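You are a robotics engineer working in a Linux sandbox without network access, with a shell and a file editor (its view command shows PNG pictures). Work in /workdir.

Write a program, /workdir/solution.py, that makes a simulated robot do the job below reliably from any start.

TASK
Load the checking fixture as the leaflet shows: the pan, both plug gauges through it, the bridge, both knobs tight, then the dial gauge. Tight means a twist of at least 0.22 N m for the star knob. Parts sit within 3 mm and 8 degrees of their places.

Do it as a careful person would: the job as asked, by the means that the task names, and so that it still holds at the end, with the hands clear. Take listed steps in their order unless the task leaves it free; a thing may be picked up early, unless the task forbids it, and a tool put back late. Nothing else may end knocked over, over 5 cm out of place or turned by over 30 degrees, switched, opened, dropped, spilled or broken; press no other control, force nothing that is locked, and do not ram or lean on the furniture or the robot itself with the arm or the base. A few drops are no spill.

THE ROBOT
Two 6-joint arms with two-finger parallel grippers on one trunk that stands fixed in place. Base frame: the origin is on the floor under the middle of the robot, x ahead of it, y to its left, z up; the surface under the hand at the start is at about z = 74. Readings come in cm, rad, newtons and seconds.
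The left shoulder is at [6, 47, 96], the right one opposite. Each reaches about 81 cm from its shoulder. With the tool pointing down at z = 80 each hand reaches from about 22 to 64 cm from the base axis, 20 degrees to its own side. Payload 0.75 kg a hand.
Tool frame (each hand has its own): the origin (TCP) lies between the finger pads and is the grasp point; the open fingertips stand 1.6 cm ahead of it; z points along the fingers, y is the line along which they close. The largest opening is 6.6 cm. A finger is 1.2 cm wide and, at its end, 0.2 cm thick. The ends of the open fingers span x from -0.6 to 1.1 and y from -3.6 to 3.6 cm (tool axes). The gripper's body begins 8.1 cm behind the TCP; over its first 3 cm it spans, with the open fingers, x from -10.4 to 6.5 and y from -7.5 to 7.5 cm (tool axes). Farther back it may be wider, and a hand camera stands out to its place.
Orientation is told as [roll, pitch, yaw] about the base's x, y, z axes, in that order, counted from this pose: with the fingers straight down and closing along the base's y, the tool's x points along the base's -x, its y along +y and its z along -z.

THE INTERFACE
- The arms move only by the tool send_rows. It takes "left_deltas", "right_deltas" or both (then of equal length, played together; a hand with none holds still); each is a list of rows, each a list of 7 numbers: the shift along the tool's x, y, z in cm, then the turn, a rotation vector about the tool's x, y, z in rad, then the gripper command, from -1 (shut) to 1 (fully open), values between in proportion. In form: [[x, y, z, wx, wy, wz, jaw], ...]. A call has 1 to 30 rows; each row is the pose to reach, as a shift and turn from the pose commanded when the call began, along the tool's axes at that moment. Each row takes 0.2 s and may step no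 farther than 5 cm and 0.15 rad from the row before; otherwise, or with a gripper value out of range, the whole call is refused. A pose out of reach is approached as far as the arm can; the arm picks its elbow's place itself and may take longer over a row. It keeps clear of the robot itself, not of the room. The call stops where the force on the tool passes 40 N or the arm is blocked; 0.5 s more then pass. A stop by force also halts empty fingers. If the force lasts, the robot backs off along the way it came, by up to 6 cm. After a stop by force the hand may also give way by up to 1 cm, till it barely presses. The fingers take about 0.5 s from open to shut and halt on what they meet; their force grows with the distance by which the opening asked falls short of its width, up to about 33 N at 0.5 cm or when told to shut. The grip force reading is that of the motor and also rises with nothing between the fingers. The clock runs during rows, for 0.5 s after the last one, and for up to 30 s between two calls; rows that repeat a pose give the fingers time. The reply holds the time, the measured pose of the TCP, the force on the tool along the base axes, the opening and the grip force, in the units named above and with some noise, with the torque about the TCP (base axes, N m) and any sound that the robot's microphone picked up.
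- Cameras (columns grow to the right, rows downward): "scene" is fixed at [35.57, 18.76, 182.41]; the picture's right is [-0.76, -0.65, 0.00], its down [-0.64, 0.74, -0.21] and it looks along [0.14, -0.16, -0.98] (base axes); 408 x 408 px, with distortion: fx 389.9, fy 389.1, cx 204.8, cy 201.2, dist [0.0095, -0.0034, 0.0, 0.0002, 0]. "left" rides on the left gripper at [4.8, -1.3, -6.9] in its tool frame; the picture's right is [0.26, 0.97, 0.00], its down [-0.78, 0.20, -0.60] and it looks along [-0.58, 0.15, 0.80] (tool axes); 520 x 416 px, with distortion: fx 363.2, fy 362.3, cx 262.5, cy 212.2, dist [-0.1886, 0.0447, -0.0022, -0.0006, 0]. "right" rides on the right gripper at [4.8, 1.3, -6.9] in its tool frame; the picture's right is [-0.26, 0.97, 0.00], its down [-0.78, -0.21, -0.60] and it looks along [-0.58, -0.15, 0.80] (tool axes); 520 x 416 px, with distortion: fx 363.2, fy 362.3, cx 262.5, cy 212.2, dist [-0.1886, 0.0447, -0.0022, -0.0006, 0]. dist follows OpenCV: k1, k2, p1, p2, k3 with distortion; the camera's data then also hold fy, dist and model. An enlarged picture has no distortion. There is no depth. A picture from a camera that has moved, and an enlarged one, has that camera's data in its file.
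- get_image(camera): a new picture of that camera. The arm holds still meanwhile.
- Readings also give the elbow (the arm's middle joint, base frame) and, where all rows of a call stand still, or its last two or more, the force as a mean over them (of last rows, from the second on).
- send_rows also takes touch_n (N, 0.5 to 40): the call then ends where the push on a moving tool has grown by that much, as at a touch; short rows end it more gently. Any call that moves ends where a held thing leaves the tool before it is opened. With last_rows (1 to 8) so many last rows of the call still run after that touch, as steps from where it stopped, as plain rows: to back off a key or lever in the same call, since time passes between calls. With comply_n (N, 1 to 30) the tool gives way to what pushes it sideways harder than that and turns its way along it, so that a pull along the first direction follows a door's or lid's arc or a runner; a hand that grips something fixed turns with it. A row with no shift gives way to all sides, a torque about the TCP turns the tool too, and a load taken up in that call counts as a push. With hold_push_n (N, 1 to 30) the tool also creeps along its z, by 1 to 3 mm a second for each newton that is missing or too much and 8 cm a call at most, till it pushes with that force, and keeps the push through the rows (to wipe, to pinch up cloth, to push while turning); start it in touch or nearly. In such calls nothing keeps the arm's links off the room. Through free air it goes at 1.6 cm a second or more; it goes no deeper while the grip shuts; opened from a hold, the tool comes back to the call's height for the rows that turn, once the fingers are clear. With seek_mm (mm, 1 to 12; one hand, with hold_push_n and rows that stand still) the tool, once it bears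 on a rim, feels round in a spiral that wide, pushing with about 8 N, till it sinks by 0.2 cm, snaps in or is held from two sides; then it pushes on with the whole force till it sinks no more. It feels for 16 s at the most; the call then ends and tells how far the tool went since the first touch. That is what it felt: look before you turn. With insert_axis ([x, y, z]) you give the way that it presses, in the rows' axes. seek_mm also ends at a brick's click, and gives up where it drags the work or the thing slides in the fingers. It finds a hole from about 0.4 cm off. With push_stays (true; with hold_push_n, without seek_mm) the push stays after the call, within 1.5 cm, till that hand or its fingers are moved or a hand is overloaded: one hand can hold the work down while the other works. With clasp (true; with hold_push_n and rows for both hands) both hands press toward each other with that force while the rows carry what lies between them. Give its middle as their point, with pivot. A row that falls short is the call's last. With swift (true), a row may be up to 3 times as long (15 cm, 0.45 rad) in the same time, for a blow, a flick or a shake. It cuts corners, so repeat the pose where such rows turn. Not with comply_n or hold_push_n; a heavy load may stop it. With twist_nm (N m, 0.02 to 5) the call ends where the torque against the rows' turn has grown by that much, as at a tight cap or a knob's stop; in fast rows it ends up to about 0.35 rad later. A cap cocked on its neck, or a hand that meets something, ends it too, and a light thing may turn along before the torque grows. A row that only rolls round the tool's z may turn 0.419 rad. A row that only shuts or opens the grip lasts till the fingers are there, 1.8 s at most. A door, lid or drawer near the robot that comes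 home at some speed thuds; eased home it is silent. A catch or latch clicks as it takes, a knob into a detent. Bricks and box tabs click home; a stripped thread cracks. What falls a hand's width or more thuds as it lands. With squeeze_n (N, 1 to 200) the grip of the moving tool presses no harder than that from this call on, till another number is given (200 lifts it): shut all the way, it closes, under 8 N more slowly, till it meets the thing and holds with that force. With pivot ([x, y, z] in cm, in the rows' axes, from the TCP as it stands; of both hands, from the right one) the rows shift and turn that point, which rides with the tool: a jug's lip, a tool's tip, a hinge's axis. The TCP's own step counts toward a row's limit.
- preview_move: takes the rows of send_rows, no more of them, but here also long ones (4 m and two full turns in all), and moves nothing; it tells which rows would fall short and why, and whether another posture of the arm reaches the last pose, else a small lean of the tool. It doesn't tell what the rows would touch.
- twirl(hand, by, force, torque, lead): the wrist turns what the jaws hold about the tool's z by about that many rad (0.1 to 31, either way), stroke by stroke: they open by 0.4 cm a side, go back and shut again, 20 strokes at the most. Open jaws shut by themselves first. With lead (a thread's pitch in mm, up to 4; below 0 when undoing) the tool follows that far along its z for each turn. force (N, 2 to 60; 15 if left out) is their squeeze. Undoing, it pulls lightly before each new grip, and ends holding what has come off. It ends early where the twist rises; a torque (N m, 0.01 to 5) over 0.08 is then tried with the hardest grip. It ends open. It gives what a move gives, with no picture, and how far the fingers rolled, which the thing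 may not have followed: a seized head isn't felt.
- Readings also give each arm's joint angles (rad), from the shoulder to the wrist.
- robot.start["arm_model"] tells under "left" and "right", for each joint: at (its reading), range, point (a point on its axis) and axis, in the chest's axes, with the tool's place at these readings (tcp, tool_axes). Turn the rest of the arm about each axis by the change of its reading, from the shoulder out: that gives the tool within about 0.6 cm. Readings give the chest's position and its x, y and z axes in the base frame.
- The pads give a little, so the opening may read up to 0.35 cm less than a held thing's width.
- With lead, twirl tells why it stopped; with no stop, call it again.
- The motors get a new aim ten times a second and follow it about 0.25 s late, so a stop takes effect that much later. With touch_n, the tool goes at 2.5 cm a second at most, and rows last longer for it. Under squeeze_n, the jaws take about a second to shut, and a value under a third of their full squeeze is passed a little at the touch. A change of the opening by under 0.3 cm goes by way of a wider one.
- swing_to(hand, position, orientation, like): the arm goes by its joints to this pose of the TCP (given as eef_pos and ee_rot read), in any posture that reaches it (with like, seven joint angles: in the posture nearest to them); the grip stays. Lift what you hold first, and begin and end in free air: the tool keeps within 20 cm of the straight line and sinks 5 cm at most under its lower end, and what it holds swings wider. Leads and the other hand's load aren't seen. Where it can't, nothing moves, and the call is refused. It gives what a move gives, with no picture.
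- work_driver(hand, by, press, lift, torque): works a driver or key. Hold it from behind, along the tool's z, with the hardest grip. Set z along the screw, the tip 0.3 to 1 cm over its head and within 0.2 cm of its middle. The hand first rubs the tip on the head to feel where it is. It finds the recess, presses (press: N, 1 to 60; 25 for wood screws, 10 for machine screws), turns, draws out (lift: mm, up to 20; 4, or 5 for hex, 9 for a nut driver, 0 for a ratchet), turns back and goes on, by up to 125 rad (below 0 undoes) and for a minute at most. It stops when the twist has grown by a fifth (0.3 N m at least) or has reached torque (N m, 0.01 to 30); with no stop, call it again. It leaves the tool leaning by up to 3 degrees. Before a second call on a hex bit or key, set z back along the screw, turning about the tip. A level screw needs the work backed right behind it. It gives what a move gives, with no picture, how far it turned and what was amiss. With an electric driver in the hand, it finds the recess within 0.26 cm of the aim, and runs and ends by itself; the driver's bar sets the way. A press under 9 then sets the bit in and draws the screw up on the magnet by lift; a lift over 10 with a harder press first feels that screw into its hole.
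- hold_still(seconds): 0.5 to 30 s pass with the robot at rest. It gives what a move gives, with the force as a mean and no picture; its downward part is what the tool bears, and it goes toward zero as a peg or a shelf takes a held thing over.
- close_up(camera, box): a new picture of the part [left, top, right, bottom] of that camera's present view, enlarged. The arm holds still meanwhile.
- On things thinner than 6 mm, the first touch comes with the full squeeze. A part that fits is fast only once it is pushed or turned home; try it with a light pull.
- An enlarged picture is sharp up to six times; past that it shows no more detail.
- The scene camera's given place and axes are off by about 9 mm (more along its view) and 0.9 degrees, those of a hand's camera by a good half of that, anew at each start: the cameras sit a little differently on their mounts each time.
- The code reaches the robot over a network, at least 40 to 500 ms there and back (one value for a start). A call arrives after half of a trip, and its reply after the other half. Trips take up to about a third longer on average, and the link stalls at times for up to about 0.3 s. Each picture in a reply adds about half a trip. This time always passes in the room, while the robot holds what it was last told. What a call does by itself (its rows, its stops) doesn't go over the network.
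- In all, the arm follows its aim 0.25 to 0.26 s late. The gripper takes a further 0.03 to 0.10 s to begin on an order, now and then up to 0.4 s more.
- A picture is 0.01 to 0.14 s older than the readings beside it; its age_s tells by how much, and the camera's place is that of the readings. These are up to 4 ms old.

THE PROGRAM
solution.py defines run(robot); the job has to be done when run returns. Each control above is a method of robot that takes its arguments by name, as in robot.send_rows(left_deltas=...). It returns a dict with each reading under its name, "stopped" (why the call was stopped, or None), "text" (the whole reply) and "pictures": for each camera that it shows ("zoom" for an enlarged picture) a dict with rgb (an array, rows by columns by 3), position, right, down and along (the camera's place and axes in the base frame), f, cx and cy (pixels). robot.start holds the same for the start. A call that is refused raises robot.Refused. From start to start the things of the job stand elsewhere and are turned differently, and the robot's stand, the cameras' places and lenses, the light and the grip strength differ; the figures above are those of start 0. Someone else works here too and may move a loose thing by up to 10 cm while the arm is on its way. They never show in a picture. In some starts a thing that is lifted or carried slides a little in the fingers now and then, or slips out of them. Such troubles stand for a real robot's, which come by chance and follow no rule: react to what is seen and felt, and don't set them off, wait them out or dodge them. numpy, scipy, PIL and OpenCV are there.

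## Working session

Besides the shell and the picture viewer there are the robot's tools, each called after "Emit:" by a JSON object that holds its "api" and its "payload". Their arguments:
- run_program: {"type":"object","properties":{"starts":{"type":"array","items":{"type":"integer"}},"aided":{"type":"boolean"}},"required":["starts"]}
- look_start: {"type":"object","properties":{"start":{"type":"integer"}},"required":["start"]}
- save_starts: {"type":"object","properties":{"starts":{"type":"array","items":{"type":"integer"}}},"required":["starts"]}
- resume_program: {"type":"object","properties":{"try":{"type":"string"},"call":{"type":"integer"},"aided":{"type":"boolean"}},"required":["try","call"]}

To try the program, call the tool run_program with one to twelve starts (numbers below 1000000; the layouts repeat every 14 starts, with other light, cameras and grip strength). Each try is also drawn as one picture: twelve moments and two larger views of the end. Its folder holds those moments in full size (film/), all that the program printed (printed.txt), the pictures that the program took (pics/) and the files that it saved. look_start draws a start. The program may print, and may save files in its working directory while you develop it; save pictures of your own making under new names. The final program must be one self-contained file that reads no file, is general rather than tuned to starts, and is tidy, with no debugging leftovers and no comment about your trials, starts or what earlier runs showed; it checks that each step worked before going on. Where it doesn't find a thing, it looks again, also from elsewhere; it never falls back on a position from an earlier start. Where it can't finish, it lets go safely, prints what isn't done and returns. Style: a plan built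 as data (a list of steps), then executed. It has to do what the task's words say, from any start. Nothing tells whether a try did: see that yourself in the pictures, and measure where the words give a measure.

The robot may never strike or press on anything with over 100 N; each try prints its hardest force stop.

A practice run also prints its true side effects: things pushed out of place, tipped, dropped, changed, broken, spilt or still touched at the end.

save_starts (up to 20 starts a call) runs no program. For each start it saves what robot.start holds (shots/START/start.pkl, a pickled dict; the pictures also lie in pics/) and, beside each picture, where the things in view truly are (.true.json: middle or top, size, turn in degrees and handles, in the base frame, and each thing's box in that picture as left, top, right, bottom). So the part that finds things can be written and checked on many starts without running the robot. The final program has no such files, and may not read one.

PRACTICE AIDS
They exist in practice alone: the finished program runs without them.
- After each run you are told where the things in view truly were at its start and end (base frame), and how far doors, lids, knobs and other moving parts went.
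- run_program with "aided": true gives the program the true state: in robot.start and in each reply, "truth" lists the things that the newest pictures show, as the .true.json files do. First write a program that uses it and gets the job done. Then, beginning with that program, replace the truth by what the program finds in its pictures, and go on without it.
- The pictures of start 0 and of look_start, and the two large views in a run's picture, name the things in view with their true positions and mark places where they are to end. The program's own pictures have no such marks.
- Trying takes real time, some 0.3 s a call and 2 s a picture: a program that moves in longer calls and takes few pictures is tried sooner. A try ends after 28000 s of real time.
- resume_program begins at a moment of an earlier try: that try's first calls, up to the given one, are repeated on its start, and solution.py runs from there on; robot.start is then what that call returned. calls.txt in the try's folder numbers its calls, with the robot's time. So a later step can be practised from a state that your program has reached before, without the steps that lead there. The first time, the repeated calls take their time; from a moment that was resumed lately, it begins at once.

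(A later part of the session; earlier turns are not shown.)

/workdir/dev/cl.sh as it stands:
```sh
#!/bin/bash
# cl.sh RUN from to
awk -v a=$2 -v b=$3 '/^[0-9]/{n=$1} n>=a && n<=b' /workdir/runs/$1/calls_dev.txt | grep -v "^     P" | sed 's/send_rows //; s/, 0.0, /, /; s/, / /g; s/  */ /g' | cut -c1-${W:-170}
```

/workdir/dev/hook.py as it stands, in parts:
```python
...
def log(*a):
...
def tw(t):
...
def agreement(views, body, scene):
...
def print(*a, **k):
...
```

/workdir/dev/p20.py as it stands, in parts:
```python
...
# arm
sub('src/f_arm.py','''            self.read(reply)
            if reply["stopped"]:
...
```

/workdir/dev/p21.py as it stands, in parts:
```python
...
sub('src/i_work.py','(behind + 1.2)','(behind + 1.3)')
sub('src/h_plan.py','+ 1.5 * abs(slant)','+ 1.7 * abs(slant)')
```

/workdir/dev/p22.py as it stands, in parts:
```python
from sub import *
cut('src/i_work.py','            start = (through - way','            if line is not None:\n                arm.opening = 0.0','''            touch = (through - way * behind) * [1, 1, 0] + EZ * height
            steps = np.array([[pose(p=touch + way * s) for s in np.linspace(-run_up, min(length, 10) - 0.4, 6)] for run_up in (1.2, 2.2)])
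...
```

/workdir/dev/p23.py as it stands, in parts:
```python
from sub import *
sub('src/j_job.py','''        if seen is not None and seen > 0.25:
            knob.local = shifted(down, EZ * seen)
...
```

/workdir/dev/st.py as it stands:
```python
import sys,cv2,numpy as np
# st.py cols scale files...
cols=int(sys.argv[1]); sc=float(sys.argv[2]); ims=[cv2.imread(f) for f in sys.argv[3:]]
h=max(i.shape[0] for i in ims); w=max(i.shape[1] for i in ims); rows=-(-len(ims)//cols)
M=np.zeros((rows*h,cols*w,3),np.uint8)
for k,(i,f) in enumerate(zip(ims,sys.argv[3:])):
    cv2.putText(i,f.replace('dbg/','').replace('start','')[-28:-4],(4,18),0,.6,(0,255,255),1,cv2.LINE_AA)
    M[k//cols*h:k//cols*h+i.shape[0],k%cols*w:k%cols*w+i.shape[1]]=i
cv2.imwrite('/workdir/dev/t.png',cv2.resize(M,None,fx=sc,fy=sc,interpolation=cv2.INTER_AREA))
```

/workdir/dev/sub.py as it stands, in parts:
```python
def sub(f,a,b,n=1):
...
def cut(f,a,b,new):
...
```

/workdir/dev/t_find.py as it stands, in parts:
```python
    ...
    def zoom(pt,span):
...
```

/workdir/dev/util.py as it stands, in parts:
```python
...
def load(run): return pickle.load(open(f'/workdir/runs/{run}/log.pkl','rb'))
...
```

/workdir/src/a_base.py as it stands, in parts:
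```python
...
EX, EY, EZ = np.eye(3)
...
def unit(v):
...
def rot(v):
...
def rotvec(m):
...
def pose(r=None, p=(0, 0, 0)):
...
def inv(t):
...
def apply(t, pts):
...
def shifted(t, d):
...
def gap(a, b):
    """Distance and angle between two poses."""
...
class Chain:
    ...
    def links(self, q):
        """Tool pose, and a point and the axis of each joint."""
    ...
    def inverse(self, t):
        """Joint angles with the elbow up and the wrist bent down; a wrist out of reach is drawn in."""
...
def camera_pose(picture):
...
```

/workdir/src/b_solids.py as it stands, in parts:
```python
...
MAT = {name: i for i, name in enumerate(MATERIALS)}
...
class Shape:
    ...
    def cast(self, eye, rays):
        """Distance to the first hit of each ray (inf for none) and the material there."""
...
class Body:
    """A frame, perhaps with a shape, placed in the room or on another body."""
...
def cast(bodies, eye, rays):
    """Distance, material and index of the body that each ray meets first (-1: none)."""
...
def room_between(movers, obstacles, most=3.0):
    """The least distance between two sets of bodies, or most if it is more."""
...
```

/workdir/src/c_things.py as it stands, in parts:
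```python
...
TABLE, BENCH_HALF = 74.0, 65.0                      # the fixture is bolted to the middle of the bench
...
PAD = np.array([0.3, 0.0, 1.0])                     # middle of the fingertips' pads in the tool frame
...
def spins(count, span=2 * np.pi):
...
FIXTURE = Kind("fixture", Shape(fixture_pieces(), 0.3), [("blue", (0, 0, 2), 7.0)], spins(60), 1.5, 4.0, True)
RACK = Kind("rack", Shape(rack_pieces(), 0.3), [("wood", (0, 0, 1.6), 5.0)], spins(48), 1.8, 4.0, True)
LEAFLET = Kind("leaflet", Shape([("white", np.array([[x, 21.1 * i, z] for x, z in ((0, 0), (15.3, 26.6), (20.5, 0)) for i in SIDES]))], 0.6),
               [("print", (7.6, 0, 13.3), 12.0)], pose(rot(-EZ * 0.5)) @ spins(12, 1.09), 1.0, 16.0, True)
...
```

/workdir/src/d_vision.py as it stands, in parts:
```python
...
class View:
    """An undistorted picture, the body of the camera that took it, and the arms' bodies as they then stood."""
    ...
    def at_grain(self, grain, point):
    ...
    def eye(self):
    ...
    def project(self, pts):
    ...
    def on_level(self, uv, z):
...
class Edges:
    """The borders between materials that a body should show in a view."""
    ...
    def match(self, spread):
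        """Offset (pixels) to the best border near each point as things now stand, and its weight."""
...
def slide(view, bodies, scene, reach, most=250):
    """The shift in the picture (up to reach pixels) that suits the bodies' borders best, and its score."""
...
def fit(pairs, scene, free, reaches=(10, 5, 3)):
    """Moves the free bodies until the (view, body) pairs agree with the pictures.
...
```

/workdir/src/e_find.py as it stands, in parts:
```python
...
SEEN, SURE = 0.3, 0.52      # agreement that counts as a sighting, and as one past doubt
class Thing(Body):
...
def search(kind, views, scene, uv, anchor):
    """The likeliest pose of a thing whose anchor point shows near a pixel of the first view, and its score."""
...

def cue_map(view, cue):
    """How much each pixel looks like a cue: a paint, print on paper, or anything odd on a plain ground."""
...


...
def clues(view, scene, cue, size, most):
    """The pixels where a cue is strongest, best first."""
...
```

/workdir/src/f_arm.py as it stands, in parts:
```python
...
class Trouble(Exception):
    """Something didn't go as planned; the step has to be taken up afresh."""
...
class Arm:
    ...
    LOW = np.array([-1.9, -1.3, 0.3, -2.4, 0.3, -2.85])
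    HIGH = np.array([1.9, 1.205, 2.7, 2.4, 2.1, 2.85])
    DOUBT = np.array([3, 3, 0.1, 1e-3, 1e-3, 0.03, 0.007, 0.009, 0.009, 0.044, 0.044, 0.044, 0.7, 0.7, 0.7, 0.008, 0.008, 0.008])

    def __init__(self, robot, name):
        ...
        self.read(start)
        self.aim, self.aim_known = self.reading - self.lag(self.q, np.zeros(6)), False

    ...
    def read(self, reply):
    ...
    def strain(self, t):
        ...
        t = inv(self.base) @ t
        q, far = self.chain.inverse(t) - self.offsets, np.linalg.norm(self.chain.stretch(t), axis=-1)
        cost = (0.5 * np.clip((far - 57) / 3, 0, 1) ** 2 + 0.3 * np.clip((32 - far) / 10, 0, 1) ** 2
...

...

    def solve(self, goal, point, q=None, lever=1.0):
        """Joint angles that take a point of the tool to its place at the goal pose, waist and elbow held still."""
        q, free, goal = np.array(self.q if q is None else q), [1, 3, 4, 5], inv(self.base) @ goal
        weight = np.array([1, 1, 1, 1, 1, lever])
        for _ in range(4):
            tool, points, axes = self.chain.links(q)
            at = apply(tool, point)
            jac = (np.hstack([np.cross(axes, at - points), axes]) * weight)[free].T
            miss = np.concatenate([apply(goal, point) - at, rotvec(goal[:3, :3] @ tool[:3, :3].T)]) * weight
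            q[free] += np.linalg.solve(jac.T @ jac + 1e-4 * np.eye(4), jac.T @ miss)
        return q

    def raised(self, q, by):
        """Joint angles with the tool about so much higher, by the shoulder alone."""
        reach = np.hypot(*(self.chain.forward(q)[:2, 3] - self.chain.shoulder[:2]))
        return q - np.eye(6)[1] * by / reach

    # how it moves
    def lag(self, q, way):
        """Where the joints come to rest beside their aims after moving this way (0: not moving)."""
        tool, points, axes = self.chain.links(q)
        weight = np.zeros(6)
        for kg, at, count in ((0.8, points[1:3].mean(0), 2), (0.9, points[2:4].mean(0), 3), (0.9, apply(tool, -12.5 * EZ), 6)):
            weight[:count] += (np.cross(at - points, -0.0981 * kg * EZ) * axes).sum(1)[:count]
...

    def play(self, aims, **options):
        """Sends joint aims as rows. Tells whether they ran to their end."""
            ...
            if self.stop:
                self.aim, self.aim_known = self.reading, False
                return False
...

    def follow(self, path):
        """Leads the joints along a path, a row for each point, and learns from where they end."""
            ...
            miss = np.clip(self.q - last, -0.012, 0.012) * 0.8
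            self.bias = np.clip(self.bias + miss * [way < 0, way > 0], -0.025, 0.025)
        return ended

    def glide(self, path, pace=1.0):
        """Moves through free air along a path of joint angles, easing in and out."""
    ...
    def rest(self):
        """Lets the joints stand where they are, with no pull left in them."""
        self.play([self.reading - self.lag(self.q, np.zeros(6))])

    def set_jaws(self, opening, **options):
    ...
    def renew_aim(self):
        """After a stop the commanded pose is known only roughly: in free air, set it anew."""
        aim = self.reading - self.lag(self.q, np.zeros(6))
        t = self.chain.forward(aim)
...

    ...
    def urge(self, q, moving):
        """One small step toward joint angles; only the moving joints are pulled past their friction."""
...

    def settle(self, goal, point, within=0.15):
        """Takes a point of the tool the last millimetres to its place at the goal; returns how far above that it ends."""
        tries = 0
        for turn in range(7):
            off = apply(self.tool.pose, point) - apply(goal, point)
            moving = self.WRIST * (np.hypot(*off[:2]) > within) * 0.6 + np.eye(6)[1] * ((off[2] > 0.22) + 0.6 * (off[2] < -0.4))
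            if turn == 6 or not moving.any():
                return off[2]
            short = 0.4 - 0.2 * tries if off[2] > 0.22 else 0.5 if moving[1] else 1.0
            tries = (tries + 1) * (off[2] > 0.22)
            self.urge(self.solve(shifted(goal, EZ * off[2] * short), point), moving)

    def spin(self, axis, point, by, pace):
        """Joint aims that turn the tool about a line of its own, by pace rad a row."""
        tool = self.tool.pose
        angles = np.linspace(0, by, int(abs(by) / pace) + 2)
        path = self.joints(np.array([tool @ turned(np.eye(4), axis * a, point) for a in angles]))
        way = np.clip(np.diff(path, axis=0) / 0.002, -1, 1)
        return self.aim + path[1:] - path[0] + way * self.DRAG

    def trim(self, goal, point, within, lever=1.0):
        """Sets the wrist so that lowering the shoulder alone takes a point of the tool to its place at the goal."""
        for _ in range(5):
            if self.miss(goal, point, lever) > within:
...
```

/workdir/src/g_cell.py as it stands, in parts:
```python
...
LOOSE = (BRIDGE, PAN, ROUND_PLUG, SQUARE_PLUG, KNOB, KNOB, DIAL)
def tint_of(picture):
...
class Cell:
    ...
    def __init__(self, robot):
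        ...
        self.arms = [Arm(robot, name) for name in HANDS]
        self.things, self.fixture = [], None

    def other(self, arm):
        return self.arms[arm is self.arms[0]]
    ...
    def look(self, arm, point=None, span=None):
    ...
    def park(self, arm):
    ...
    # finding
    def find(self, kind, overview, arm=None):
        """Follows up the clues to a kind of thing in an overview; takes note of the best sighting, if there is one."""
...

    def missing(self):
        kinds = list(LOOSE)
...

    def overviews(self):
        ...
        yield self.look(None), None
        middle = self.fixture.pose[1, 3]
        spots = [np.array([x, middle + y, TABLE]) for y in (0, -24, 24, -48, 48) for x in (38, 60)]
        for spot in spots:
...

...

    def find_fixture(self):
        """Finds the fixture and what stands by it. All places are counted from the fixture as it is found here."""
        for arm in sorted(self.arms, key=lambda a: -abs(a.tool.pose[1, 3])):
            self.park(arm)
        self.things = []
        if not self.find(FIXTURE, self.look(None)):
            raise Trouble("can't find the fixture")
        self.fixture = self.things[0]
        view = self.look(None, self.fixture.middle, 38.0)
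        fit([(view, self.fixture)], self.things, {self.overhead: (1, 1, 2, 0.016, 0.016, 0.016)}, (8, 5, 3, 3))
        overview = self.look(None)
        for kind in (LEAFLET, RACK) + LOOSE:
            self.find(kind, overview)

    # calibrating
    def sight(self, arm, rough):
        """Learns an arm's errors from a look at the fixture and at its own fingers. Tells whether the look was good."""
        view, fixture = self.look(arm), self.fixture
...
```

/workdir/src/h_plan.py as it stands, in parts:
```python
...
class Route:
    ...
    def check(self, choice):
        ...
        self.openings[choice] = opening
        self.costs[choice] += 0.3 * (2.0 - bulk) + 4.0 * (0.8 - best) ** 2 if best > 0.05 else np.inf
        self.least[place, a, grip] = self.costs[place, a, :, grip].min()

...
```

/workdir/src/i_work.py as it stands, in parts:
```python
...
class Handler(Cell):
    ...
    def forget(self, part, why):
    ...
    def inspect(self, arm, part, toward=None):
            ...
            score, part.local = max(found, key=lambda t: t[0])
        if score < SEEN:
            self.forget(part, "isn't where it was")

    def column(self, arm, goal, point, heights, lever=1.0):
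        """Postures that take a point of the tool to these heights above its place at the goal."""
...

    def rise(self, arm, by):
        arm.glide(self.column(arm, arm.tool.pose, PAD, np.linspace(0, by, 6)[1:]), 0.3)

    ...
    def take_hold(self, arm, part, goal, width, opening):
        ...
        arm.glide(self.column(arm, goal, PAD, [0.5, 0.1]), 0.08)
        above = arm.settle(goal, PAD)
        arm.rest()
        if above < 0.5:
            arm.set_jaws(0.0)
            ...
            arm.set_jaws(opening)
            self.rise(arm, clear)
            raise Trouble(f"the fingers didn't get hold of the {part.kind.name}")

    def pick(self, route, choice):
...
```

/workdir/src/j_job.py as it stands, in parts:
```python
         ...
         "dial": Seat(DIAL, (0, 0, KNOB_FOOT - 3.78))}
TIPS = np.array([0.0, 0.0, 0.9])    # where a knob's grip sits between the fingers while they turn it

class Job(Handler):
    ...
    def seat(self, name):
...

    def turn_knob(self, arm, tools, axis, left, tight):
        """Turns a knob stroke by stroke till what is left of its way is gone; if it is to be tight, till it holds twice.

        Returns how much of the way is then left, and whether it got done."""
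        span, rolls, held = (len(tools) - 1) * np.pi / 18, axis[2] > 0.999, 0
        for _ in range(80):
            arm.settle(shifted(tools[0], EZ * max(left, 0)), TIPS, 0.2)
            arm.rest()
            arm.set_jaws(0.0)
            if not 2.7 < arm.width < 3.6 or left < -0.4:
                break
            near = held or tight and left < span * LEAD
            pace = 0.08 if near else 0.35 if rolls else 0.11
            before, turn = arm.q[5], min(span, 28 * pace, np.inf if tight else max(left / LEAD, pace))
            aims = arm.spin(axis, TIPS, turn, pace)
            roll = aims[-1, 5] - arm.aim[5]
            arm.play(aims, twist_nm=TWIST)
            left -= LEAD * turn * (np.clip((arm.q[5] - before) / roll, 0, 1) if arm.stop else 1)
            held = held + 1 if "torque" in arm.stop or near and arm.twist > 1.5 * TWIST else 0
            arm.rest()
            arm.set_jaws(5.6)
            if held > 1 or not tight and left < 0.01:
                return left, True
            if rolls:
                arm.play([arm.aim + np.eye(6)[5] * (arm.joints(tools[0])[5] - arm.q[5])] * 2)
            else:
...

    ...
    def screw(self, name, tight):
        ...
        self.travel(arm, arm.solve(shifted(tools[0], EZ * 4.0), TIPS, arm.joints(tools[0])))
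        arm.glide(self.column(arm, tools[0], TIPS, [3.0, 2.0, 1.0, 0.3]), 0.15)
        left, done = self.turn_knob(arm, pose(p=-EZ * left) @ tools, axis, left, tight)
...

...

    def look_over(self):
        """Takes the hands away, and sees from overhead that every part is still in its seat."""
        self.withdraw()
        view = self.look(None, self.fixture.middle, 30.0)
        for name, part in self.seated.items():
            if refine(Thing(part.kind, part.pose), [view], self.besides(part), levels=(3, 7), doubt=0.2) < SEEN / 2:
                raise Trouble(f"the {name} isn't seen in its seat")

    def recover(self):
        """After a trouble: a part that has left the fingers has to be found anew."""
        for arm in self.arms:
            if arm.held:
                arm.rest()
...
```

```bash
cd /workdir && sed -n 1,60p runs/015_start18/log.txt | cut -c1-220; W=200 dev/cl.sh 015_start18 76 90; python3 -c "
import pickle
s=pickle.load(open('shots/4/start.pkl','rb')); print(s['arm_model']['right']['range'])"
```

```text
[0 0s] STEP find the fixture
[6 12s] find fixture fixtur [54.35 -1.88 78.3 ] tilt 0.0
[9 12s] find leaflet leafle [ 81.18 -11.38  87.3 ] tilt 0.0
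[10 12s] find rack rack [ 55.33 -30.34  76.8 ] tilt 0.0
[11 12s] find bridge bridge [60.27 27.99 74.59] tilt 0.0
[12 12s] find pan pan [46.29 23.45 75.4 ] tilt 0.0
[13 12s] find round plug gauge round  [38.75  2.22 76.2 ] tilt 0.5
[14 12s] find square plug gauge square [ 47.08 -30.98  76.2 ] tilt 0.3
[16 12s] find star knob star k [64.04 -1.26 75.3 ] tilt 44.7
[18 12s] find star knob star k [ 64.36 -33.81  75.  ] tilt 0.5
[19 12s] find dial gauge dial g [ 44.4  -15.73  75.33] tilt 66.0
[19 12s] STEP calibrate the left arm
[43 79s] calibrated left base [ 2.01 -0.92  0.01] [-0.    0.06  0.02] off [-0.03  0.04 -0.24  0.18 -0.42  0.37] mount [-0.23 -0.16 -0.71] [ 0.04  0.42 -0.16] chi [3.0, 1.0, 2.0, 2.0, -1.0, 3.0, -1.0, 3.0, -1.0, 1.0, -1.0
[43 79s] STEP calibrate the right arm
[68 142s] calibrated right base [ 2.97 -0.76 -0.09] [-0.13 -0.1   0.29] off [-0.02  0.68 -0.62 -2.08  3.45 -0.2 ] mount [ 0.05 -0.31  0.42] [-0.16 -0.35 -0.36] chi [3.0, 10.0, 4.0, 20.0, -0.0, 3.0, -0.0, 5.0, -0.0, 4.0, 
[69 144s] CHECKPOINT calibrate the right arm
[69 144s] STEP get all parts within reach
[69 144s] route pan 0.7 l@s0(51,21) lean16 a16 o1.8 c0.2 > l@0(49,-1) lean16 a16 o1.8 c0.5
[69 144s] route round  0.9 l@s0(39,2) lean20 a20 o1.8 c0.3 > l@0(51,3) lean20 a20 o1.2 c0.5
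[69 144s] route square 1.1 r@s0(48,-31) lean20 a20 o1.8 c0.1 > r@0(57,-6) lean20 a20 o1.2 c1.0
[69 144s] route bridge 0.6 l@s0(60,29) lean36 a36 o1.8 c0.2 > l@0(54,-1) lean36 a36 o1.8 c0.4
[69 144s] route star k inf 
[69 144s] route star k 1.3 r@s0(65,-34) lean1 a0 o1.8 c0.0 > r@26(31,-6) lean0 a0 o1.8 c0.0 > l@26(31,-6) lean10 a10 o1.8 c0.0 > l@0(54,9) lean10 a10 o1.8 c0.0
[69 144s] route star k inf 
[69 144s] route dial g 1.0 r@s0(43,-18) lean46 a20 o1.8 c0.8 > r@0(54,-2) lean20 a20 o1.8 c0.2
[69 144s] route star k 6.4 r@s56(64,-2) lean42 a80 o1.8 c3.4 > r@86(59,-53) lean5 a80 o1.8 c0.5 > r@86(59,-53) lean55 a30 o1.8 c0.5 > r@0(54,-12) lean30 a30 o1.8 c0.3
[69 144s] route star k 6.4 r@s56(64,-2) lean42 a80 o1.8 c3.4 > r@86(59,-53) lean5 a80 o1.8 c0.5 > r@86(59,-53) lean55 a30 o1.8 c0.5 > r@0(54,-12) lean30 a30 o1.8 c0.3
[75 168s] inspect right star k [64.09 -1.33 75.11] tilt 45.8 moved [ 0.05 -0.07 -0.19] low -0.19 score 0.47
[75 168s] route star k 6.8 r@s28(64,-1) lean41 a80 o1.8 c3.8 > r@86(59,-53) lean5 a80 o1.8 c0.5 > r@86(59,-53) lean55 a30 o1.8 c0.5 > r@0(54,-12) lean30 a30 o1.8 c0.3
[87 188s]   ! send_rows None ['right hand out of reach, approached as far as the arm can: row 1 (row 1: joint 2 at its end (1 is at the shoulder); short by 0.7 cm and 0.0 rad)']
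[87 188s] settle 6 [ 5.91  6.21 22.59]
[90 192s] PRINT Trying again: the fingers didn't get hold of the star knob
[90 192s] route pan 0.7 l@s0(51,21) lean16 a16 o1.8 c0.2 > l@0(49,-1) lean16 a16 o1.8 c0.5
[90 192s] route round  0.9 l@s0(39,2) lean20 a20 o1.8 c0.3 > l@0(51,3) lean20 a20 o1.2 c0.5
[90 192s] route square 1.1 r@s0(48,-31) lean20 a20 o1.8 c0.1 > r@0(57,-6) lean20 a20 o1.2 c1.0
[90 192s] route bridge 0.6 l@s0(60,29) lean36 a36 o1.8 c0.2 > l@0(54,-1) lean36 a36 o1.8 c0.4
[90 192s] route star k inf 
[90 192s] route star k 1.3 r@s0(65,-34) lean1 a0 o1.8 c0.0 > r@26(31,-6) lean0 a0 o1.8 c0.0 > l@26(31,-6) lean10 a10 o1.8 c0.0 > l@0(54,9) lean10 a10 o1.8 c0.0
[90 192s] route star k inf 
[90 192s] route dial g 1.0 r@s0(43,-18) lean46 a20 o1.8 c0.8 > r@0(54,-2) lean20 a20 o1.8 c0.2
[90 192s] route star k 6.8 r@s28(64,-1) lean41 a80 o1.8 c3.8 > r@86(59,-53) lean5 a80 o1.8 c0.5 > r@86(59,-53) lean55 a30 o1.8 c0.5 > r@0(54,-12) lean30 a30 o1.8 c0.3
[90 192s] route star k 6.8 r@s28(64,-1) lean41 a80 o1.8 c3.8 > r@86(59,-53) lean5 a80 o1.8 c0.5 > r@86(59,-53) lean55 a30 o1.8 c0.5 > r@0(54,-12) lean30 a30 o1.8 c0.3
[98 212s] inspect right star k [63.99 -1.28 75.15] tilt 45.2 moved [-0.11  0.04  0.04] low -0.15 score 0.46
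[98 212s] route star k 6.7 r@s35(64,-2) lean41 a80 o1.8 c3.7 > r@86(59,-53) lean5 a80 o1.8 c0.5 > r@86(59,-53) lean55 a30 o1.8 c0.5 > r@0(54,-12) lean30 a30 o1.8 c0.3
[110 237s] settle 6 [3.51 2.1  9.34]
[113 241s] PRINT Trying again: the fingers didn't get hold of the star knob
[113 241s] route pan 0.7 l@s0(51,21) lean16 a16 o1.8 c0.2 > l@0(49,-1) lean16 a16 o1.8 c0.5
[113 241s] route round  0.9 l@s0(39,2) lean20 a20 o1.8 c0.3 > l@0(51,3) lean20 a20 o1.2 c0.5
[113 241s] route square 1.1 r@s0(48,-31) lean20 a20 o1.8 c0.1 > r@0(57,-6) lean20 a20 o1.2 c1.0
[113 241s] route bridge 0.6 l@s0(60,29) lean36 a36 o1.8 c0.2 > l@0(54,-1) lean36 a36 o1.8 c0.4
[113 241s] route star k inf 
[113 241s] route star k 1.3 r@s0(65,-34) lean1 a0 o1.8 c0.0 > r@26(31,-6) lean0 a0 o1.8 c0.0 > l@26(31,-6) lean10 a10 o1.8 c0.0 > l@0(54,9) lean10 a10 o1.8 c0.0
[113 241s] route star k inf 
[113 241s] route dial g 1.0 r@s0(43,-18) lean46 a20 o1.8 c0.8 > r@0(54,-2) lean20 a20 o1.8 c0.2
[113 241s] route star k 6.7 r@s35(64,-2) lean41 a80 o1.8 c3.7 > r@86(59,-53) lean5 a80 o1.8 c0.5 > r@86(59,-53) lean55 a30 o1.8 c0.5 > r@0(54,-12) lean30 a30 o1.8 c0.3
[113 241s] route star k 6.7 r@s35(64,-2) lean41 a80 o1.8 c3.7 > r@86(59,-53) lean5 a80 o1.8 c0.5 > r@86(59,-53) lean55 a30 o1.8 c0.5 > r@0(54,-12) lean30 a30 o1.8 c0.3
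[119 264s] inspect right star k [64.01 -1.31 75.16] tilt 45.4 moved [ 0.03 -0.03  0.01] low -0.14 score 0.40
[119 264s] route star k 6.7 r@s35(64,-2) lean40 a80 o1.8 c3.7 > r@86(59,-53) lean5 a80 o1.8 c0.5 > r@86(59,-53) lean55 a30 o1.8 c0.5 > r@0(54,-12) lean30 a30 o1.8 c0.3
[131 287s]   ! send_rows None ['right hand out of reach, approached as far as the arm can: row 1 (row 1: joint 2 at its end (1 is at the shoulder); short by 0.6 cm and 0.0 rad)']
[131 287s] settle 6 [ 6.92  5.98 23.38]
76 174.1 right n9 p[61.68 -0.44 82.25] F[-10.0 -7.5 2.2] T[-0.1 0.08 0.03] w5.1 g0.1 q[0.696 1.117 0.693 0.0 0.564 0.417]
 moved [-13.42 12.94 -7.19 20.69 -30.7 -20.79] miss [-0.21 -0.3 0.64 0.39 -0.39 -0.72] lag [-0.05 0.37 1.25 0.12 -0.26 -0.26]
77 175.9 right n6 p[61.62 -0.48 80.77] F[-10.4 -8.4 2.7] T[-0.24 0.14 0.0] w5.1 g0.0 q[0.696 1.147 0.684 0.0 0.555 0.419]
 moved [ 0. 1.22 0. 0.8 -1.5 -0.37] miss [ 0.01 0.39 -0.56 -0.8 0.98 0.48] lag [-0.07 0.82 0.12 -0.6 0.8 0.33]
78 176.7 right n1 p[61.84 -0.28 81.46] F[-1.6 -2.1 0.5] T[-0.08 0.18 -0.01] w5.1 g0.1 q[0.696 1.145 0.667 0.0 0.562 0.421]
80 179.3 right n9 p[61.93 79.65] F[2.4 2.6 3.2] T[-0.2 0.17 0.02] w5.1 g0.1 q[0.698 1.19 0.0 0.642 0.01 0.532 0.41]
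 moved [ 0. 2.52 0. 0.71 -2.3 -0.53] miss [ 0.05 0.06 -1.41 -0.12 0.61 -0.09] lag [-0.02 0.8 -0.73 -0.47 0.98 0.14]
81 181.9 right n10 p[61.96 0.1 79.64] F[-4.9 -3.8 5.3] T[-0.21 0.15 -0.03] w5.1 g0.0 q[0.698 1.19 0.644 0.016 0.522 0.41]
 moved [ 0. 1.31 0. -0.15 -0.13 0.35] miss [ 0. -1.27 0.13 0.46 -0.45 -0.37] lag [-0.07 -0.48 0.81 0. 0.41 -0.21]
82 182.9 right n2 p[61.8 -0.03 79.46] F[-17.1 -15.2 4.8] T[0.16 -0.14 -0.02] w5.1 g0.0 q[0.698 1.189 0.646 0.016 0.538 0.41]
 urged [ 0. 0.62 0. -0.46 1.04 0.37] went [-0. -0.07 0.07 0.01 0.89 0. ] lag [-0.07 -0.45 0.75 0.41 -0.09 -0.49]
83 183.9 right n2 p[61.86 0.03 79.61] F[-19.0 -15.0 7.4] T[-0.18 0.19 -0.02] w5.1 g0.0 q[0.698 1.189 0.642 0.016 0.536 0.41]
 urged [ 0. 1.05 0. -0.48 -0.38 0.38] went [ 0. 0.02 -0.2 0. -0.09 0.01] lag [-0.07 -0.79 0.48 0.42 0.68 -0.5 ]
84 184.9 right n2 p[62.0 0.13 79.93] F[-21.5 -17.4 8.6] T[-0.15 0.13 0.0] w5.1 g0.1 q[0.698 1.189 0.637 0.016 0.534 0.41]
 urged [ 0. 1.43 0. -0.51 -0.48 0.4 ] went [-0.01 -0.04 -0.32 0.01 -0.13 -0. ] lag [-0.08 -1.22 0.36 0.46 0.73 -0.53]
85 185.9 right n2 p[62.06 0.18 80.02] F[-19.2 -16.4 9.6] T[-0.19 0.17 -0.01] w5.1 g0.0 q[0.698 1.189 0.637 0.017 0.529 0.408]
 urged [ 0. 2. 0. -0.46 -0.53 0.35] went [-0.01 -0.01 -0.01 0.06 -0.29 -0.11] lag [-0.08 -1.77 0.67 0.46 0.63 -0.58]
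86 186.9 right n2 p[62.21 0.29 80.22] F[-8.5 -6.9 8.5] T[-0.2 0.17 -0.01] w5.1 g0.0 q[0.698 1.19 0.635 0.017 0.515 0.407]
 urged [ 0. 2.47 0. -0.5 -0.81 0.43] went [-0.01 0.05 -0.08 -0.01 -0.76 -0.06] lag [-0.08 -2.18 0.6 0.43 0.44 -0.62]
87 187.7 right n2 p[62.21 0.28 80.2] F[-9.0 -7.9 8.5] T[-0.17 0.14 0.02] w5.1 g0.1 q[0.698 1.19 0.635 0.017 0.513 0.407]
 urged [ 0. 3.01 0. -0.48 -0.69 0.49] went [-0. 0.01 0.03 -0. -0.08 -0. ] lag [-0.08 -2.75 0.71 0.41 1. -0.61]
88 188.7 right n2 p[62.11 0.11 79.71] F[-2.2 -3.9 -2.6] T[0.14 -0.12 0.01] w5.1 g0.0 q[0.696 1.189 0.649 0.012 0.51 0.412]
89 189.7 right n2 p[62.11 0.12 79.76] F[-0.6 -1.0 -3.1] T[0.16 -0.15 -0.02] w5.1 g0.0 q[0.696 1.189 0.648 0.012 0.511 0.412]
90 191.8 right n8 p[62.07 0.04 84.9] F[7.6 7.9 -3.8] T[0.11 -0.1 0.05] w5.1 g0.1 q[0.696 1.1 0.653 0.012 0.595 0.41]
 moved [ 0. -4.26 0. 0.09 4.37 -0.13] miss [-0.04 -0.88 0.3 -0.07 0.46 0.04] lag [-0.11 2.27 0.99 -0.03 0.42 -0.04]
[[-3.05433, 3.05433], [-1.81514, 1.22173], [0.0, 0.0], [0.03491, 3.10669], [-3.05433, 3.05433], [-1.8326, 2.19911], [-3.05433, 3.05433]]
```

```bash
cd /workdir && cat > dev/t8.py <<'E'
import glob,re,numpy as np
for d in sorted(glob.glob('runs/01[2-5]_*')):
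    try: L=open(d+'/log.txt').read(); C=open(d+'/calls_dev.txt').read()
    except: continue
    for h in ('left','right'):
        m=re.search(r'calibrated '+h+r'.*off \[([^\]]*)\]',L)
        qs=[eval(x) for x in re.findall(r' '+h+r' n\d+ .* q(\[.*\])',C)]
        if not qs or not m: continue
        q=np.array(qs)[:,1]
        if q.max()>1.15: print(d,h,np.sort(q)[-5:],np.radians(float(m.group(1).split()[1])).round(3))
E
python3 dev/t8.py; ls runs/015_start18/dbg | head -20
```

```text
runs/012_start20 right [1.162 1.162 1.164 1.164 1.164] -0.004
runs/015_start18 right [1.192 1.192 1.192 1.194 1.194] 0.012
runs/015_start21 left [1.187 1.19  1.192 1.192 1.192] 0.002
runs/015_start33 left [1.187 1.187 1.189 1.19  1.196] -0.002
runs/015_start33 right [1.166 1.187 1.201 1.201 1.201] 0.004
runs/015_start36 left [1.098 1.098 1.121 1.164 1.164] 0.001
runs/015_start38 right [1.175 1.176 1.176 1.18  1.18 ] -0.001
runs/015_start42 left [1.155 1.166 1.166 1.169 1.171] -0.001
runs/015_start5 left [1.168 1.168 1.168 1.183 1.19 ] -0.002
runs/015_start5 right [1.133 1.15  1.166 1.166 1.168] 0.004
0075_inspect.jpg
0075_inspect.pkl
0079_check_unmoved.pkl
0098_inspect.jpg
0098_inspect.pkl
0102_check_unmoved.pkl
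0119_inspect.jpg
0119_inspect.pkl
0123_check_unmoved.pkl
0142_inspect.jpg
0142_inspect.pkl
0146_check_unmoved.pkl
0163_inspect.jpg
0163_inspect.pkl
0167_check_unmoved.pkl
0184_inspect.jpg
0184_inspect.pkl
0188_check_unmoved.pkl
0205_inspect.jpg
0205_inspect.pkl
```

```bash
cd /workdir && python3 dev/st.py 1 1.0 runs/015_start18/dbg/0075_inspect.jpg runs/015_start18/pics/009_zoom.png 2>&1 | tail -1; ls runs/015_start18/pics | head -24
```

```text
000_left.json
000_left.png
000_right.json
000_right.png
000_scene.json
000_scene.png
007_zoom.json
007_zoom.png
008_zoom.json
008_zoom.png
009_zoom.json
009_zoom.png
010_zoom.json
010_zoom.png
011_zoom.json
011_zoom.png
012_zoom.json
012_zoom.png
013_zoom.json
013_zoom.png
014_zoom.json
014_zoom.png
015_zoom.json
015_zoom.png
```

View /workdir/dev/t.png

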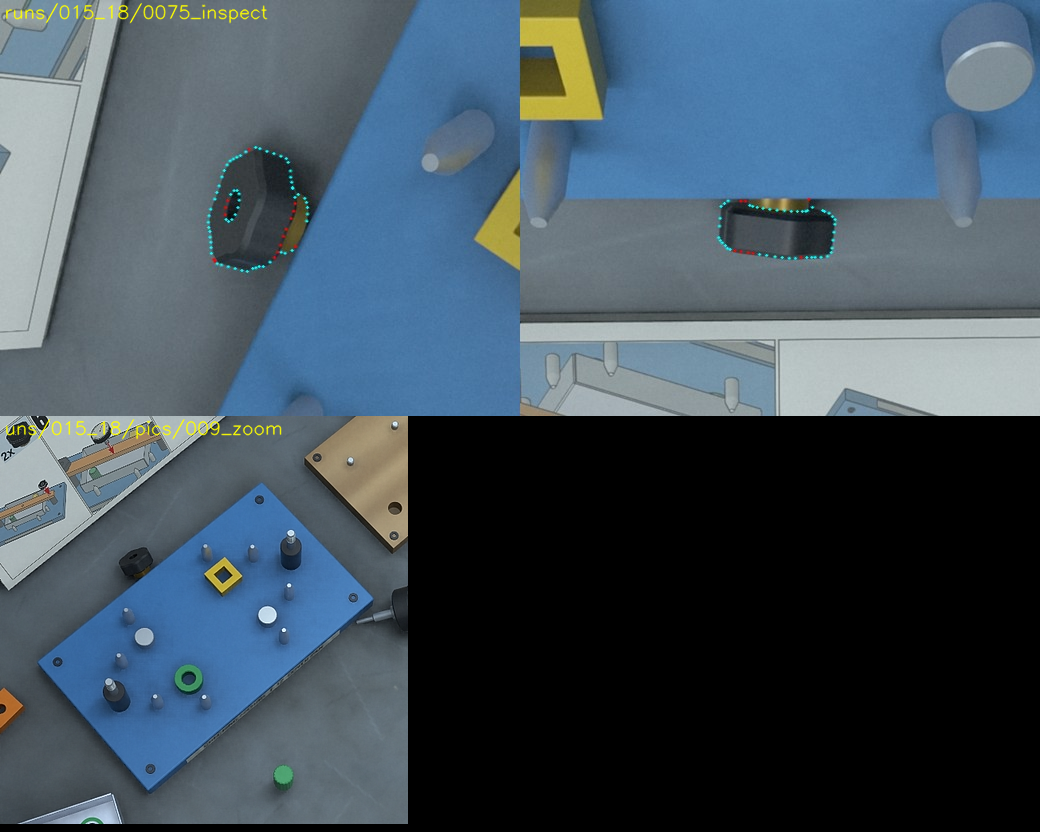

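```bash
cd /workdir && grep -H "turned" runs/015_*/log.txt | sed 's/runs.015_start//; s/.log.txt//; s/np.float64//' | awk '{n=NF; printf "%s %s %s %s ..", $1,$4,$5,""; for(i=(n-5>6?n-5:6);i<=n;i++) printf " %s",$i; print ""}' | cut -c1-150
```

```text
2:[565 (0.0, True)  .. 129:14 128:14 128:12 128:17 128:20 40:2
2:[743 ((-0.09908614508451269), True)  .. 128:6 128:5 128:4 128:8 35:-26T 13:-17T
2:[781 ((-0.05680452464319022), True)  .. 127:28(w2.99) 52:-11T 11:-9T
21:[536 (0.0, True)  .. 300:5 299:5 299:4 299:7 300:2 215:6
21:[711 ((-0.08747481875418904), True)  .. 299:6 128:5 128:2 128:6 73:-14T 10:-24T
21:[741 ((-0.04177207663190529), True)  .. 100:-22T 21:-19T
31:[512 (0.0, True)  .. 138:22 138:29 138:25 138:23 139:15 113:14
31:[645 ((-0.0915174885016854), True)  .. 299:3 128:2 128:3 128:7 91:-29T 4:-23T
31:[677 ((-0.0437306284628924), True)  .. 104:-20T 44:-16T
33:[623 (0.0, True)  .. 128:16 127:12 129:16 128:16 128:10 41:3
33:[753 ((-0.08471523480327275), True)  .. 300:4 128:6 128:-0 128:3 71:-15T 4:-27T
33:[785 ((-0.04276392445258574), True)  .. 113:-23T 35:-13T
34:[431 (0.0, True)  .. 289:4 289:-1 289:4 290:2 289:4 275:2
34:[566 ((-0.0844226302315638), False)  .. 299:7 299:3 128:4 128:5 128:5 74:-25T
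34:[596 ((-0.006851252827565718), True)  .. 16:-31T 4:-32T
34:[629 ((-0.04322106383321188), True)  .. 101:-29T 24:-24T
36:[434 (0.0, True)  .. 299:3 299:6 300:8 299:8 300:3 215:3
36:[615 ((-0.07817182612559033), False)  .. 299:1 299:6 128:8 128:4 128:7 56:-22T
36:[642 ((-0.0015005637874315574), False)  .. 4:-21T
36:[680 ((-0.00131803684425442), False)  .. 4:-25T 0:-3X(w0.0)
36:[707 ((-0.0021418956285946845), False)  .. 6:-21T
36:[730 ((-0.0032564484584312915), True)  .. 4:-38T 6:-25T
36:[760 ((-0.028439770518056576), False)  .. 82:-14T
36:[783 ((-0.006755402209544337), True)  .. 10:-24T 10:-16T
38:[515 (0.0, True)  .. 299:5 299:7 299:9 300:10 300:5 215:10
38:[678 ((-0.08218188050885789), False)  .. 299:6 300:2 128:8 128:8 128:6 68:-18T
38:[706 ((-0.0026251437169437144), True)  .. 4:-37T 3:-36T
38:[733 ((-0.038619794934217105), True)  .. 83:-19T 28:-22T
42:[523 ((0.0), True)  .. 95:-4X(w0.0) 299:6 44:-1X(w0.0) 299:8 298:1X(w0.0) 154:4
42:[782 ((-0.09167538312134692), True)  .. 131:30 131:25 131:20 131:26 110:-12T 8:-10T
42:[814 ((-0.03788991395523888), True)  .. 41:-1T 69:-24T
5:[584 (0.0, True)  .. 145:19 145:21 144:19 144:27 145:23 121:14
5:[732 ((-0.1883767932884858), True)  .. 128:6 128:4 128:8 128:-2 113:-34T 4:-35T
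5:[764 ((-0.034482875637020696), True)  .. 110:-17T 12:-25T
```

```bash
cd /workdir && cp -r src /tmp/src_015 && PYTHONPATH=dev python3 - <<'E'
from sub import *
F='src/f_arm.py'
sub(F,"HIGH = np.array([1.9, 1.205,","HIGH = np.array([1.9, 1.195,")
sub(F,"q, far = self.chain.inverse(t) - self.offsets, np","q, far = self.chain.inverse(t), np")
cut(F,"    def solve(self","    def raised(",'''    def solve(self, goal, point, q=None, lever=1.0):
        """Joint angles that take a point of the tool to its place at the goal pose.

        The waist is held still, and so is the elbow unless the shoulder is at its end."""
        q, goal = np.array(self.q if q is None else q), inv(self.base) @ goal
        weight = np.array([1, 1, 1, 1, 1, lever])
        for free in ([1, 3, 4, 5], [2, 3, 4, 5]):
            for _ in range(4):
                tool, points, axes = self.chain.links(q)
                at = apply(tool, point)
                jac = (np.hstack([np.cross(axes, at - points), axes]) * weight)[free].T
                miss = np.concatenate([apply(goal, point) - at, rotvec(goal[:3, :3] @ tool[:3, :3].T)]) * weight
                q[free] += np.linalg.solve(jac.T @ jac + 1e-4 * np.eye(4), jac.T @ miss)
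            if q[1] <= self.HIGH[1]:
                break
            q[1] = self.HIGH[1]
        return q

    def column(self, goal, point, heights, lever=1.0):
        """Postures that take a point of the tool to these heights above its place at the goal."""
        return [self.solve(shifted(goal, EZ * h), point, lever=lever) for h in heights]

''')
sub(F,"self.aim, self.aim_known = self.reading, False","self.aim, self.aim_known = self.slack(), False")
sub(F,"self.aim, self.aim_known = self.reading - self.lag(self.q, np.zeros(6)), False","self.aim, self.aim_known = self.slack(), False")
sub(F,"    def play(self, aims",'''    def slack(self):
        """The aims that leave no pull in the joints as they stand."""
        return self.reading - self.lag(self.q, np.zeros(6))

    def play(self, aims''')
sub(F,"self.play([self.reading - self.lag(self.q, np.zeros(6))])","self.follow([self.q])")
sub(F,"aim = self.reading - self.lag(self.q, np.zeros(6))","aim = self.slack()")
sub(F,"[way < 0, way > 0]","[way <= 0, way >= 0]")
cut(F,"    def settle(self","    def spin(",'''    def settle(self, goal, point, within=0.15):
        """Takes a point of the tool the last millimetres down to its place at the goal, and rests there.

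        Returns how far above that place it ends."""
        last, extra, rested = np.inf, 0.0, False
        for _ in range(12):
            off = apply(self.tool.pose, point) - apply(goal, point)
            moving = np.where(self.WRIST, 0.6 * (np.hypot(*off[:2]) > within), off[2] > 0.22)
            last, extra = off[2], min(extra + 0.0025, 0.01) if off[2] > last - 0.05 else 0.0
            if off[2] < -0.4:
                self.glide(self.column(goal, point, [0.5, 1.0, 0.4]), 0.08)
            elif moving.any():
                q = self.solve(shifted(goal, EZ * off[2] * (1 - 0.6 * moving[1])), point)
                self.urge(q + extra * (moving == 1) * (q > self.q + 1e-4), moving)
            elif rested:
                return off[2]
            else:
                self.rest()
            rested = off[2] >= -0.4 and not moving.any()
        self.rest()
        return (apply(self.tool.pose, point) - apply(goal, point))[2]

''')
F='src/i_work.py'
cut(F,"    def column(self","    def rise(","")
sub(F,"self.column(arm, ","arm.column(",0)
sub(F,"""        above = arm.settle(goal, PAD)
        arm.rest()
""","""        above = arm.settle(goal, PAD)
""")
sub(F,"""            self.rise(arm, clear)
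            raise""","""            self.rise(arm, clear)
            self.failed_grips.append(goal)
            raise""")
sub(F,"""        if score < SEEN:
            self.forget(part, "isn't where it was")""","""        if score < SEEN:
            self.false_leads.append((part.kind, spot))
            self.forget(part, "isn't where it was")""")
F='src/h_plan.py'
sub(F,"""        self.costs[choice] += 0.3 * (2.0 - bulk) + 4.0 * (0.8 - best) ** 2 if best > 0.05 else np.inf
""","""        failures = sum(np.less(gap(tool.local, failed), (2.0, 0.3)).all() for failed in self.cell.failed_grips)
        self.costs[choice] += 0.3 * (2.0 - bulk) + 4.0 * (0.8 - best) ** 2 + failures ** 2 if best > 0.05 and failures < 3 else np.inf
""")
F='src/j_job.py'
sub(F,"self.column(arm, ","arm.column(",0)
sub(F,"TIPS = np.array([0.0, 0.0, 0.9])","TIPS = np.array([0.0, 0.0, 1.0])")
cut(F,"    def turn_knob(self","            if rolls:\n                arm.play",'''    def turn_knob(self, arm, tools, axis, left, tight):
        """Turns a knob stroke by stroke till what is left of its way is gone, or, if it is to be tight, till it
        holds against the twist stroke after stroke. Returns how much of the way is left, and whether it got done."""
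        span, rolls, held = (len(tools) - 1) * np.pi / 18, axis[2] > 0.999, 0
        for _ in range(80):
            arm.settle(shifted(tools[0], EZ * max(left, 0)), TIPS, 0.2)
            arm.set_jaws(0.0)
            if not 2.7 < arm.width < 3.6 or left < -0.4:
                break
            near = held or tight and left < span * LEAD
            pace = 0.08 if near else 0.35 if rolls else 0.11
            before, turn = arm.q[5], min(span, 28 * pace, np.inf if tight else max(left / LEAD, pace))
            aims = arm.spin(axis, TIPS, turn, pace)
            roll = aims[-1, 5] - arm.aim[5]
            if not arm.play(aims, twist_nm=TWIST):
                turn *= np.clip((arm.q[5] - before) / roll, 0, 1)
            left, held = left - LEAD * turn, held + 1 if "torque" in arm.stop else 0
            arm.rest()
            arm.set_jaws(5.6)
            if not arm.aim_known:
                arm.renew_aim()
            if held > (1 if turn < 0.35 else 3) or not tight and left < 0.01:
                return left, True
''')
cut(F,"    def look_over(self","    def recover(",'''    def look_over(self):
        """Takes the hands away, and sees that every part that shows from overhead is still in its seat."""
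        self.withdraw()
        view = self.look(None, self.fixture.middle, 30.0)
        for name, part in self.seated.items():
            edges = Edges(view, part, self.things)
            if len(edges.uv) > 20:
                edges.search(4)
                if edges.match(3.0)[2].mean() < SEEN / 2:
                    raise Trouble(f"the {name} isn't seen in its seat")

''')
F='src/g_cell.py'
sub(F,"        self.things, self.fixture = [], None\n","        self.things, self.fixture = [], None\n        self.false_leads, self.failed_grips = [], []\n")
cut(F,"    def find(self","    def missing(",'''    def sightings(self, kind, overview, arm):
        """Follows up the clues to a kind of thing in an overview: for each a closer view, a score and a pose."""
        for cue, anchor, size in kind.cues:
            span = 2 * (kind.shape.radius + np.linalg.norm(kind.shape.centre - anchor) + kind.leeway)
            for uv in clues(overview, self.things, cue, size, 8 if cue == "odd" and size < 3 else 3):
                spot = overview.on_level(uv, TABLE + anchor[2])
                view = self.look(arm, spot, span)
                yield view, *search(kind, [view], self.things, view.project(spot), anchor)

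    def find(self, kind, overview, arm=None):
        """Takes note of the best sighting of a kind of thing that an overview leads to. Tells whether there is one."""
        best, found = SEEN, []
        for view, score, place in self.sightings(kind, overview, arm):
            thing = Thing(kind, place)
            score -= 0.1 * sum(k is kind and np.linalg.norm(spot - thing.middle) < 3 for k, spot in self.false_leads)
            if score > best and is_new(thing, view, self.things):
                best, found = score, [thing]
            if best > SURE:
                break
        self.things += found
        return bool(found)

''')
sub(F,"        middle = self.fixture.pose[1, 3]\n        spots = [np","        middle = self.fixture.pose[1, 3] if self.fixture else 0.0\n        spots = [np")
cut(F,"    def find_fixture(self","    # calibrating",'''    def find_fixture(self):
        """Finds the fixture and what stands by it. All places are counted from the fixture as it is found here."""
        for arm in sorted(self.arms, key=lambda a: -abs(a.tool.pose[1, 3])):
            self.park(arm)
        for overview, arm in self.overviews():
            for view, _, place in self.sightings(FIXTURE, overview, arm):
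                score, fixture, _ = max((register(view, place @ turn, 3.0) for turn in spins(2)), key=lambda t: t[0])
                if score > SEEN:
                    self.things, self.fixture = [fixture], fixture
                    self.overhead.local = register(self.look(None, fixture.middle, 38.0), fixture.pose, 1e-3)[2]
                    overview = self.look(None)
                    for kind in (LEAFLET, RACK) + LOOSE:
                        self.find(kind, overview)
                    return
        raise Trouble("can't find the fixture")

''')
F='src/e_find.py'
sub(F,"def cue_map(view",'''def is_new(thing, view, scene):
    """Whether a sighting is of a thing of its own, and not of a known one or of a piece of one that looks like it."""
    rays = unit(apply(thing.pose, 0.8 * thing.shape.points + 0.2 * thing.shape.centre) - view.eye)
    own, behind = cast([thing], view.eye, rays)[1], cast(scene, view.eye, rays)[1]
    alike = (own == behind) & (own != MAT["steel"]) & (own != MAT["table"])
    return alike.mean() < 0.35 and room_between([thing], [b for b in scene if not b.kind.flat], 0.0) > -0.5


def register(view, place, leeway):
    """Fits a view's camera, and within a leeway the fixture's place: their agreement, the fixture and the camera's pose."""
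    fixture, camera, given = Thing(FIXTURE, place), view.camera, view.camera.local
    coarse = view.at_grain(FIXTURE.grain, fixture.middle)
    (u, v), _ = slide(coarse, [fixture], [], 8)
    camera.local = given @ pose(rot(np.array([v, -u, 0]) / coarse.f))
    free = {camera: (1, 1, 2, 0.016, 0.016, 0.016), fixture: (leeway, leeway, 1e-3, 1e-4, 1e-4, leeway / 15)}
    for level in (1, 2, 4, 20):
        fit([(view.at_grain(FIXTURE.grain * level, fixture.middle), fixture)], [], free, (5, 3, 3))
    found = agreement([view], fixture, []), fixture, camera.pose
    camera.local = given
    return found


def cue_map(view''')
E
cat > dev/t7.py <<'E'
from off import *
import json
def pic(run,n):
    p=json.load(open(f'/workdir/runs/{run}/pics/{n}.json')); p['rgb']=cv2.imread(f'/workdir/runs/{run}/pics/{n}.png')[:,:,::-1].copy(); return p
if __name__=='__main__':
  for d in sorted(glob.glob('/workdir/runs/015_*')):
    run=os.path.basename(d); ns=[os.path.basename(f)[:-4] for f in sorted(glob.glob(d+'/pics/*zoom.png'))]
    s=pic(run,'000_scene'); tint=tint_of(s); p=pic(run,ns[1]); t0=time.time()
    v=View(p['rgb'],p['f'],(p['cx']-.5,p['cy']-.5),Body(parent=Body(None,camera_pose(s))),tint)
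    sc,t=search(FIXTURE,[v],[],v.size/2,(0,0,2)); rs=[register(v,t@k,3.0) for k in spins(2)]
    b=max(rs,key=lambda r:r[0]); r2=register(v,b[1].pose,1e-3)
    print(run,round(sc,2),[round(r[0],2) for r in rs],tw(b[1].pose),'|',round(r2[0],2),tw(inv(v.camera.pose)@r2[2]),round(time.time()-t0,1))
E
cd dev && OMP_NUM_THREADS=1 python3 t7.py
```

```text
015_start18 0.48 [0.59, 0.48] [520.97  -7.95 740.  ]mm [-0.   -0.   -0.09]deg | 0.59 [-0.7  -2.88  0.46]mm [-1.3   0.35 -0.11]deg 1.9
015_start2 0.6 [0.61, 0.49] [511.26 -63.73 740.  ]mm [-0.  -0.  -0.3]deg | 0.61 [ 0.4  -1.5  -4.45]mm [-0.65 -0.12  0.05]deg 1.2
015_start21 0.5 [0.6, 0.48] [528.43 -15.96 740.  ]mm [ 0.   -0.   -0.09]deg | 0.6 [ 0.37 -1.46  4.57]mm [-0.84 -0.47  0.13]deg 1.9
015_start29 0.27 [0.52, 0.45] [515.02 -11.6  740.  ]mm [ 0.    0.   -0.17]deg | 0.52 [  0.56  -4.5  -26.49]mm [ 0.39 -0.21  0.3 ]deg 1.9
015_start31 0.45 [0.57, 0.45] [526.91 -69.34 740.  ]mm [-0.   -0.   -0.51]deg | 0.57 [-0.46 -1.86  5.21]mm [-0.87  0.24 -0.02]deg 1.9
015_start33 0.52 [0.54, 0.44] [515.48 -37.11 740.  ]mm [ 0.    0.   -0.03]deg | 0.53 [ 0.27 -0.51 -9.49]mm [-0.64 -0.49  0.27]deg 2.0
015_start34 0.46 [0.61, 0.49] [509.83  -7.36 740.  ]mm [-0.   -0.   -0.31]deg | 0.62 [ 2.37 -0.79  6.06]mm [-0.55 -1.09  0.48]deg 2.0
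015_start36 0.5 [0.63, 0.49] [515.2  -15.32 740.  ]mm [-0.    0.   -0.95]deg | 0.62 [ 2.03  3.6  14.26]mm [ 0.99 -1.07  0.54]deg 1.9
015_start38 0.49 [0.54, 0.43] [524.82  -5.27 740.  ]mm [ 0.    0.   -0.05]deg | 0.53 [ -0.12  -1.4  -11.1 ]mm [-0.23  0.09 -0.04]deg 1.9
015_start40 0.47 [0.56, 0.45] [509.29  -8.76 740.  ]mm [-0.   -0.   -0.55]deg | 0.56 [-1.22  0.47 11.17]mm [ 0.14  0.64 -0.2 ]deg 1.9
015_start42 0.42 [0.55, 0.44] [570.4  34.3 740. ]mm [0.   0.   0.12]deg | 0.55 [ -0.2   -0.79 -14.52]mm [-0.35  0.13 -0.02]deg 1.8
015_start5 0.52 [0.56, 0.44] [511.35 -58.16 740.  ]mm [-0.   -0.    0.43]deg | 0.56 [ 0.11 -0.49  4.14]mm [-0.39 -0.07  0.04]deg 1.8
```

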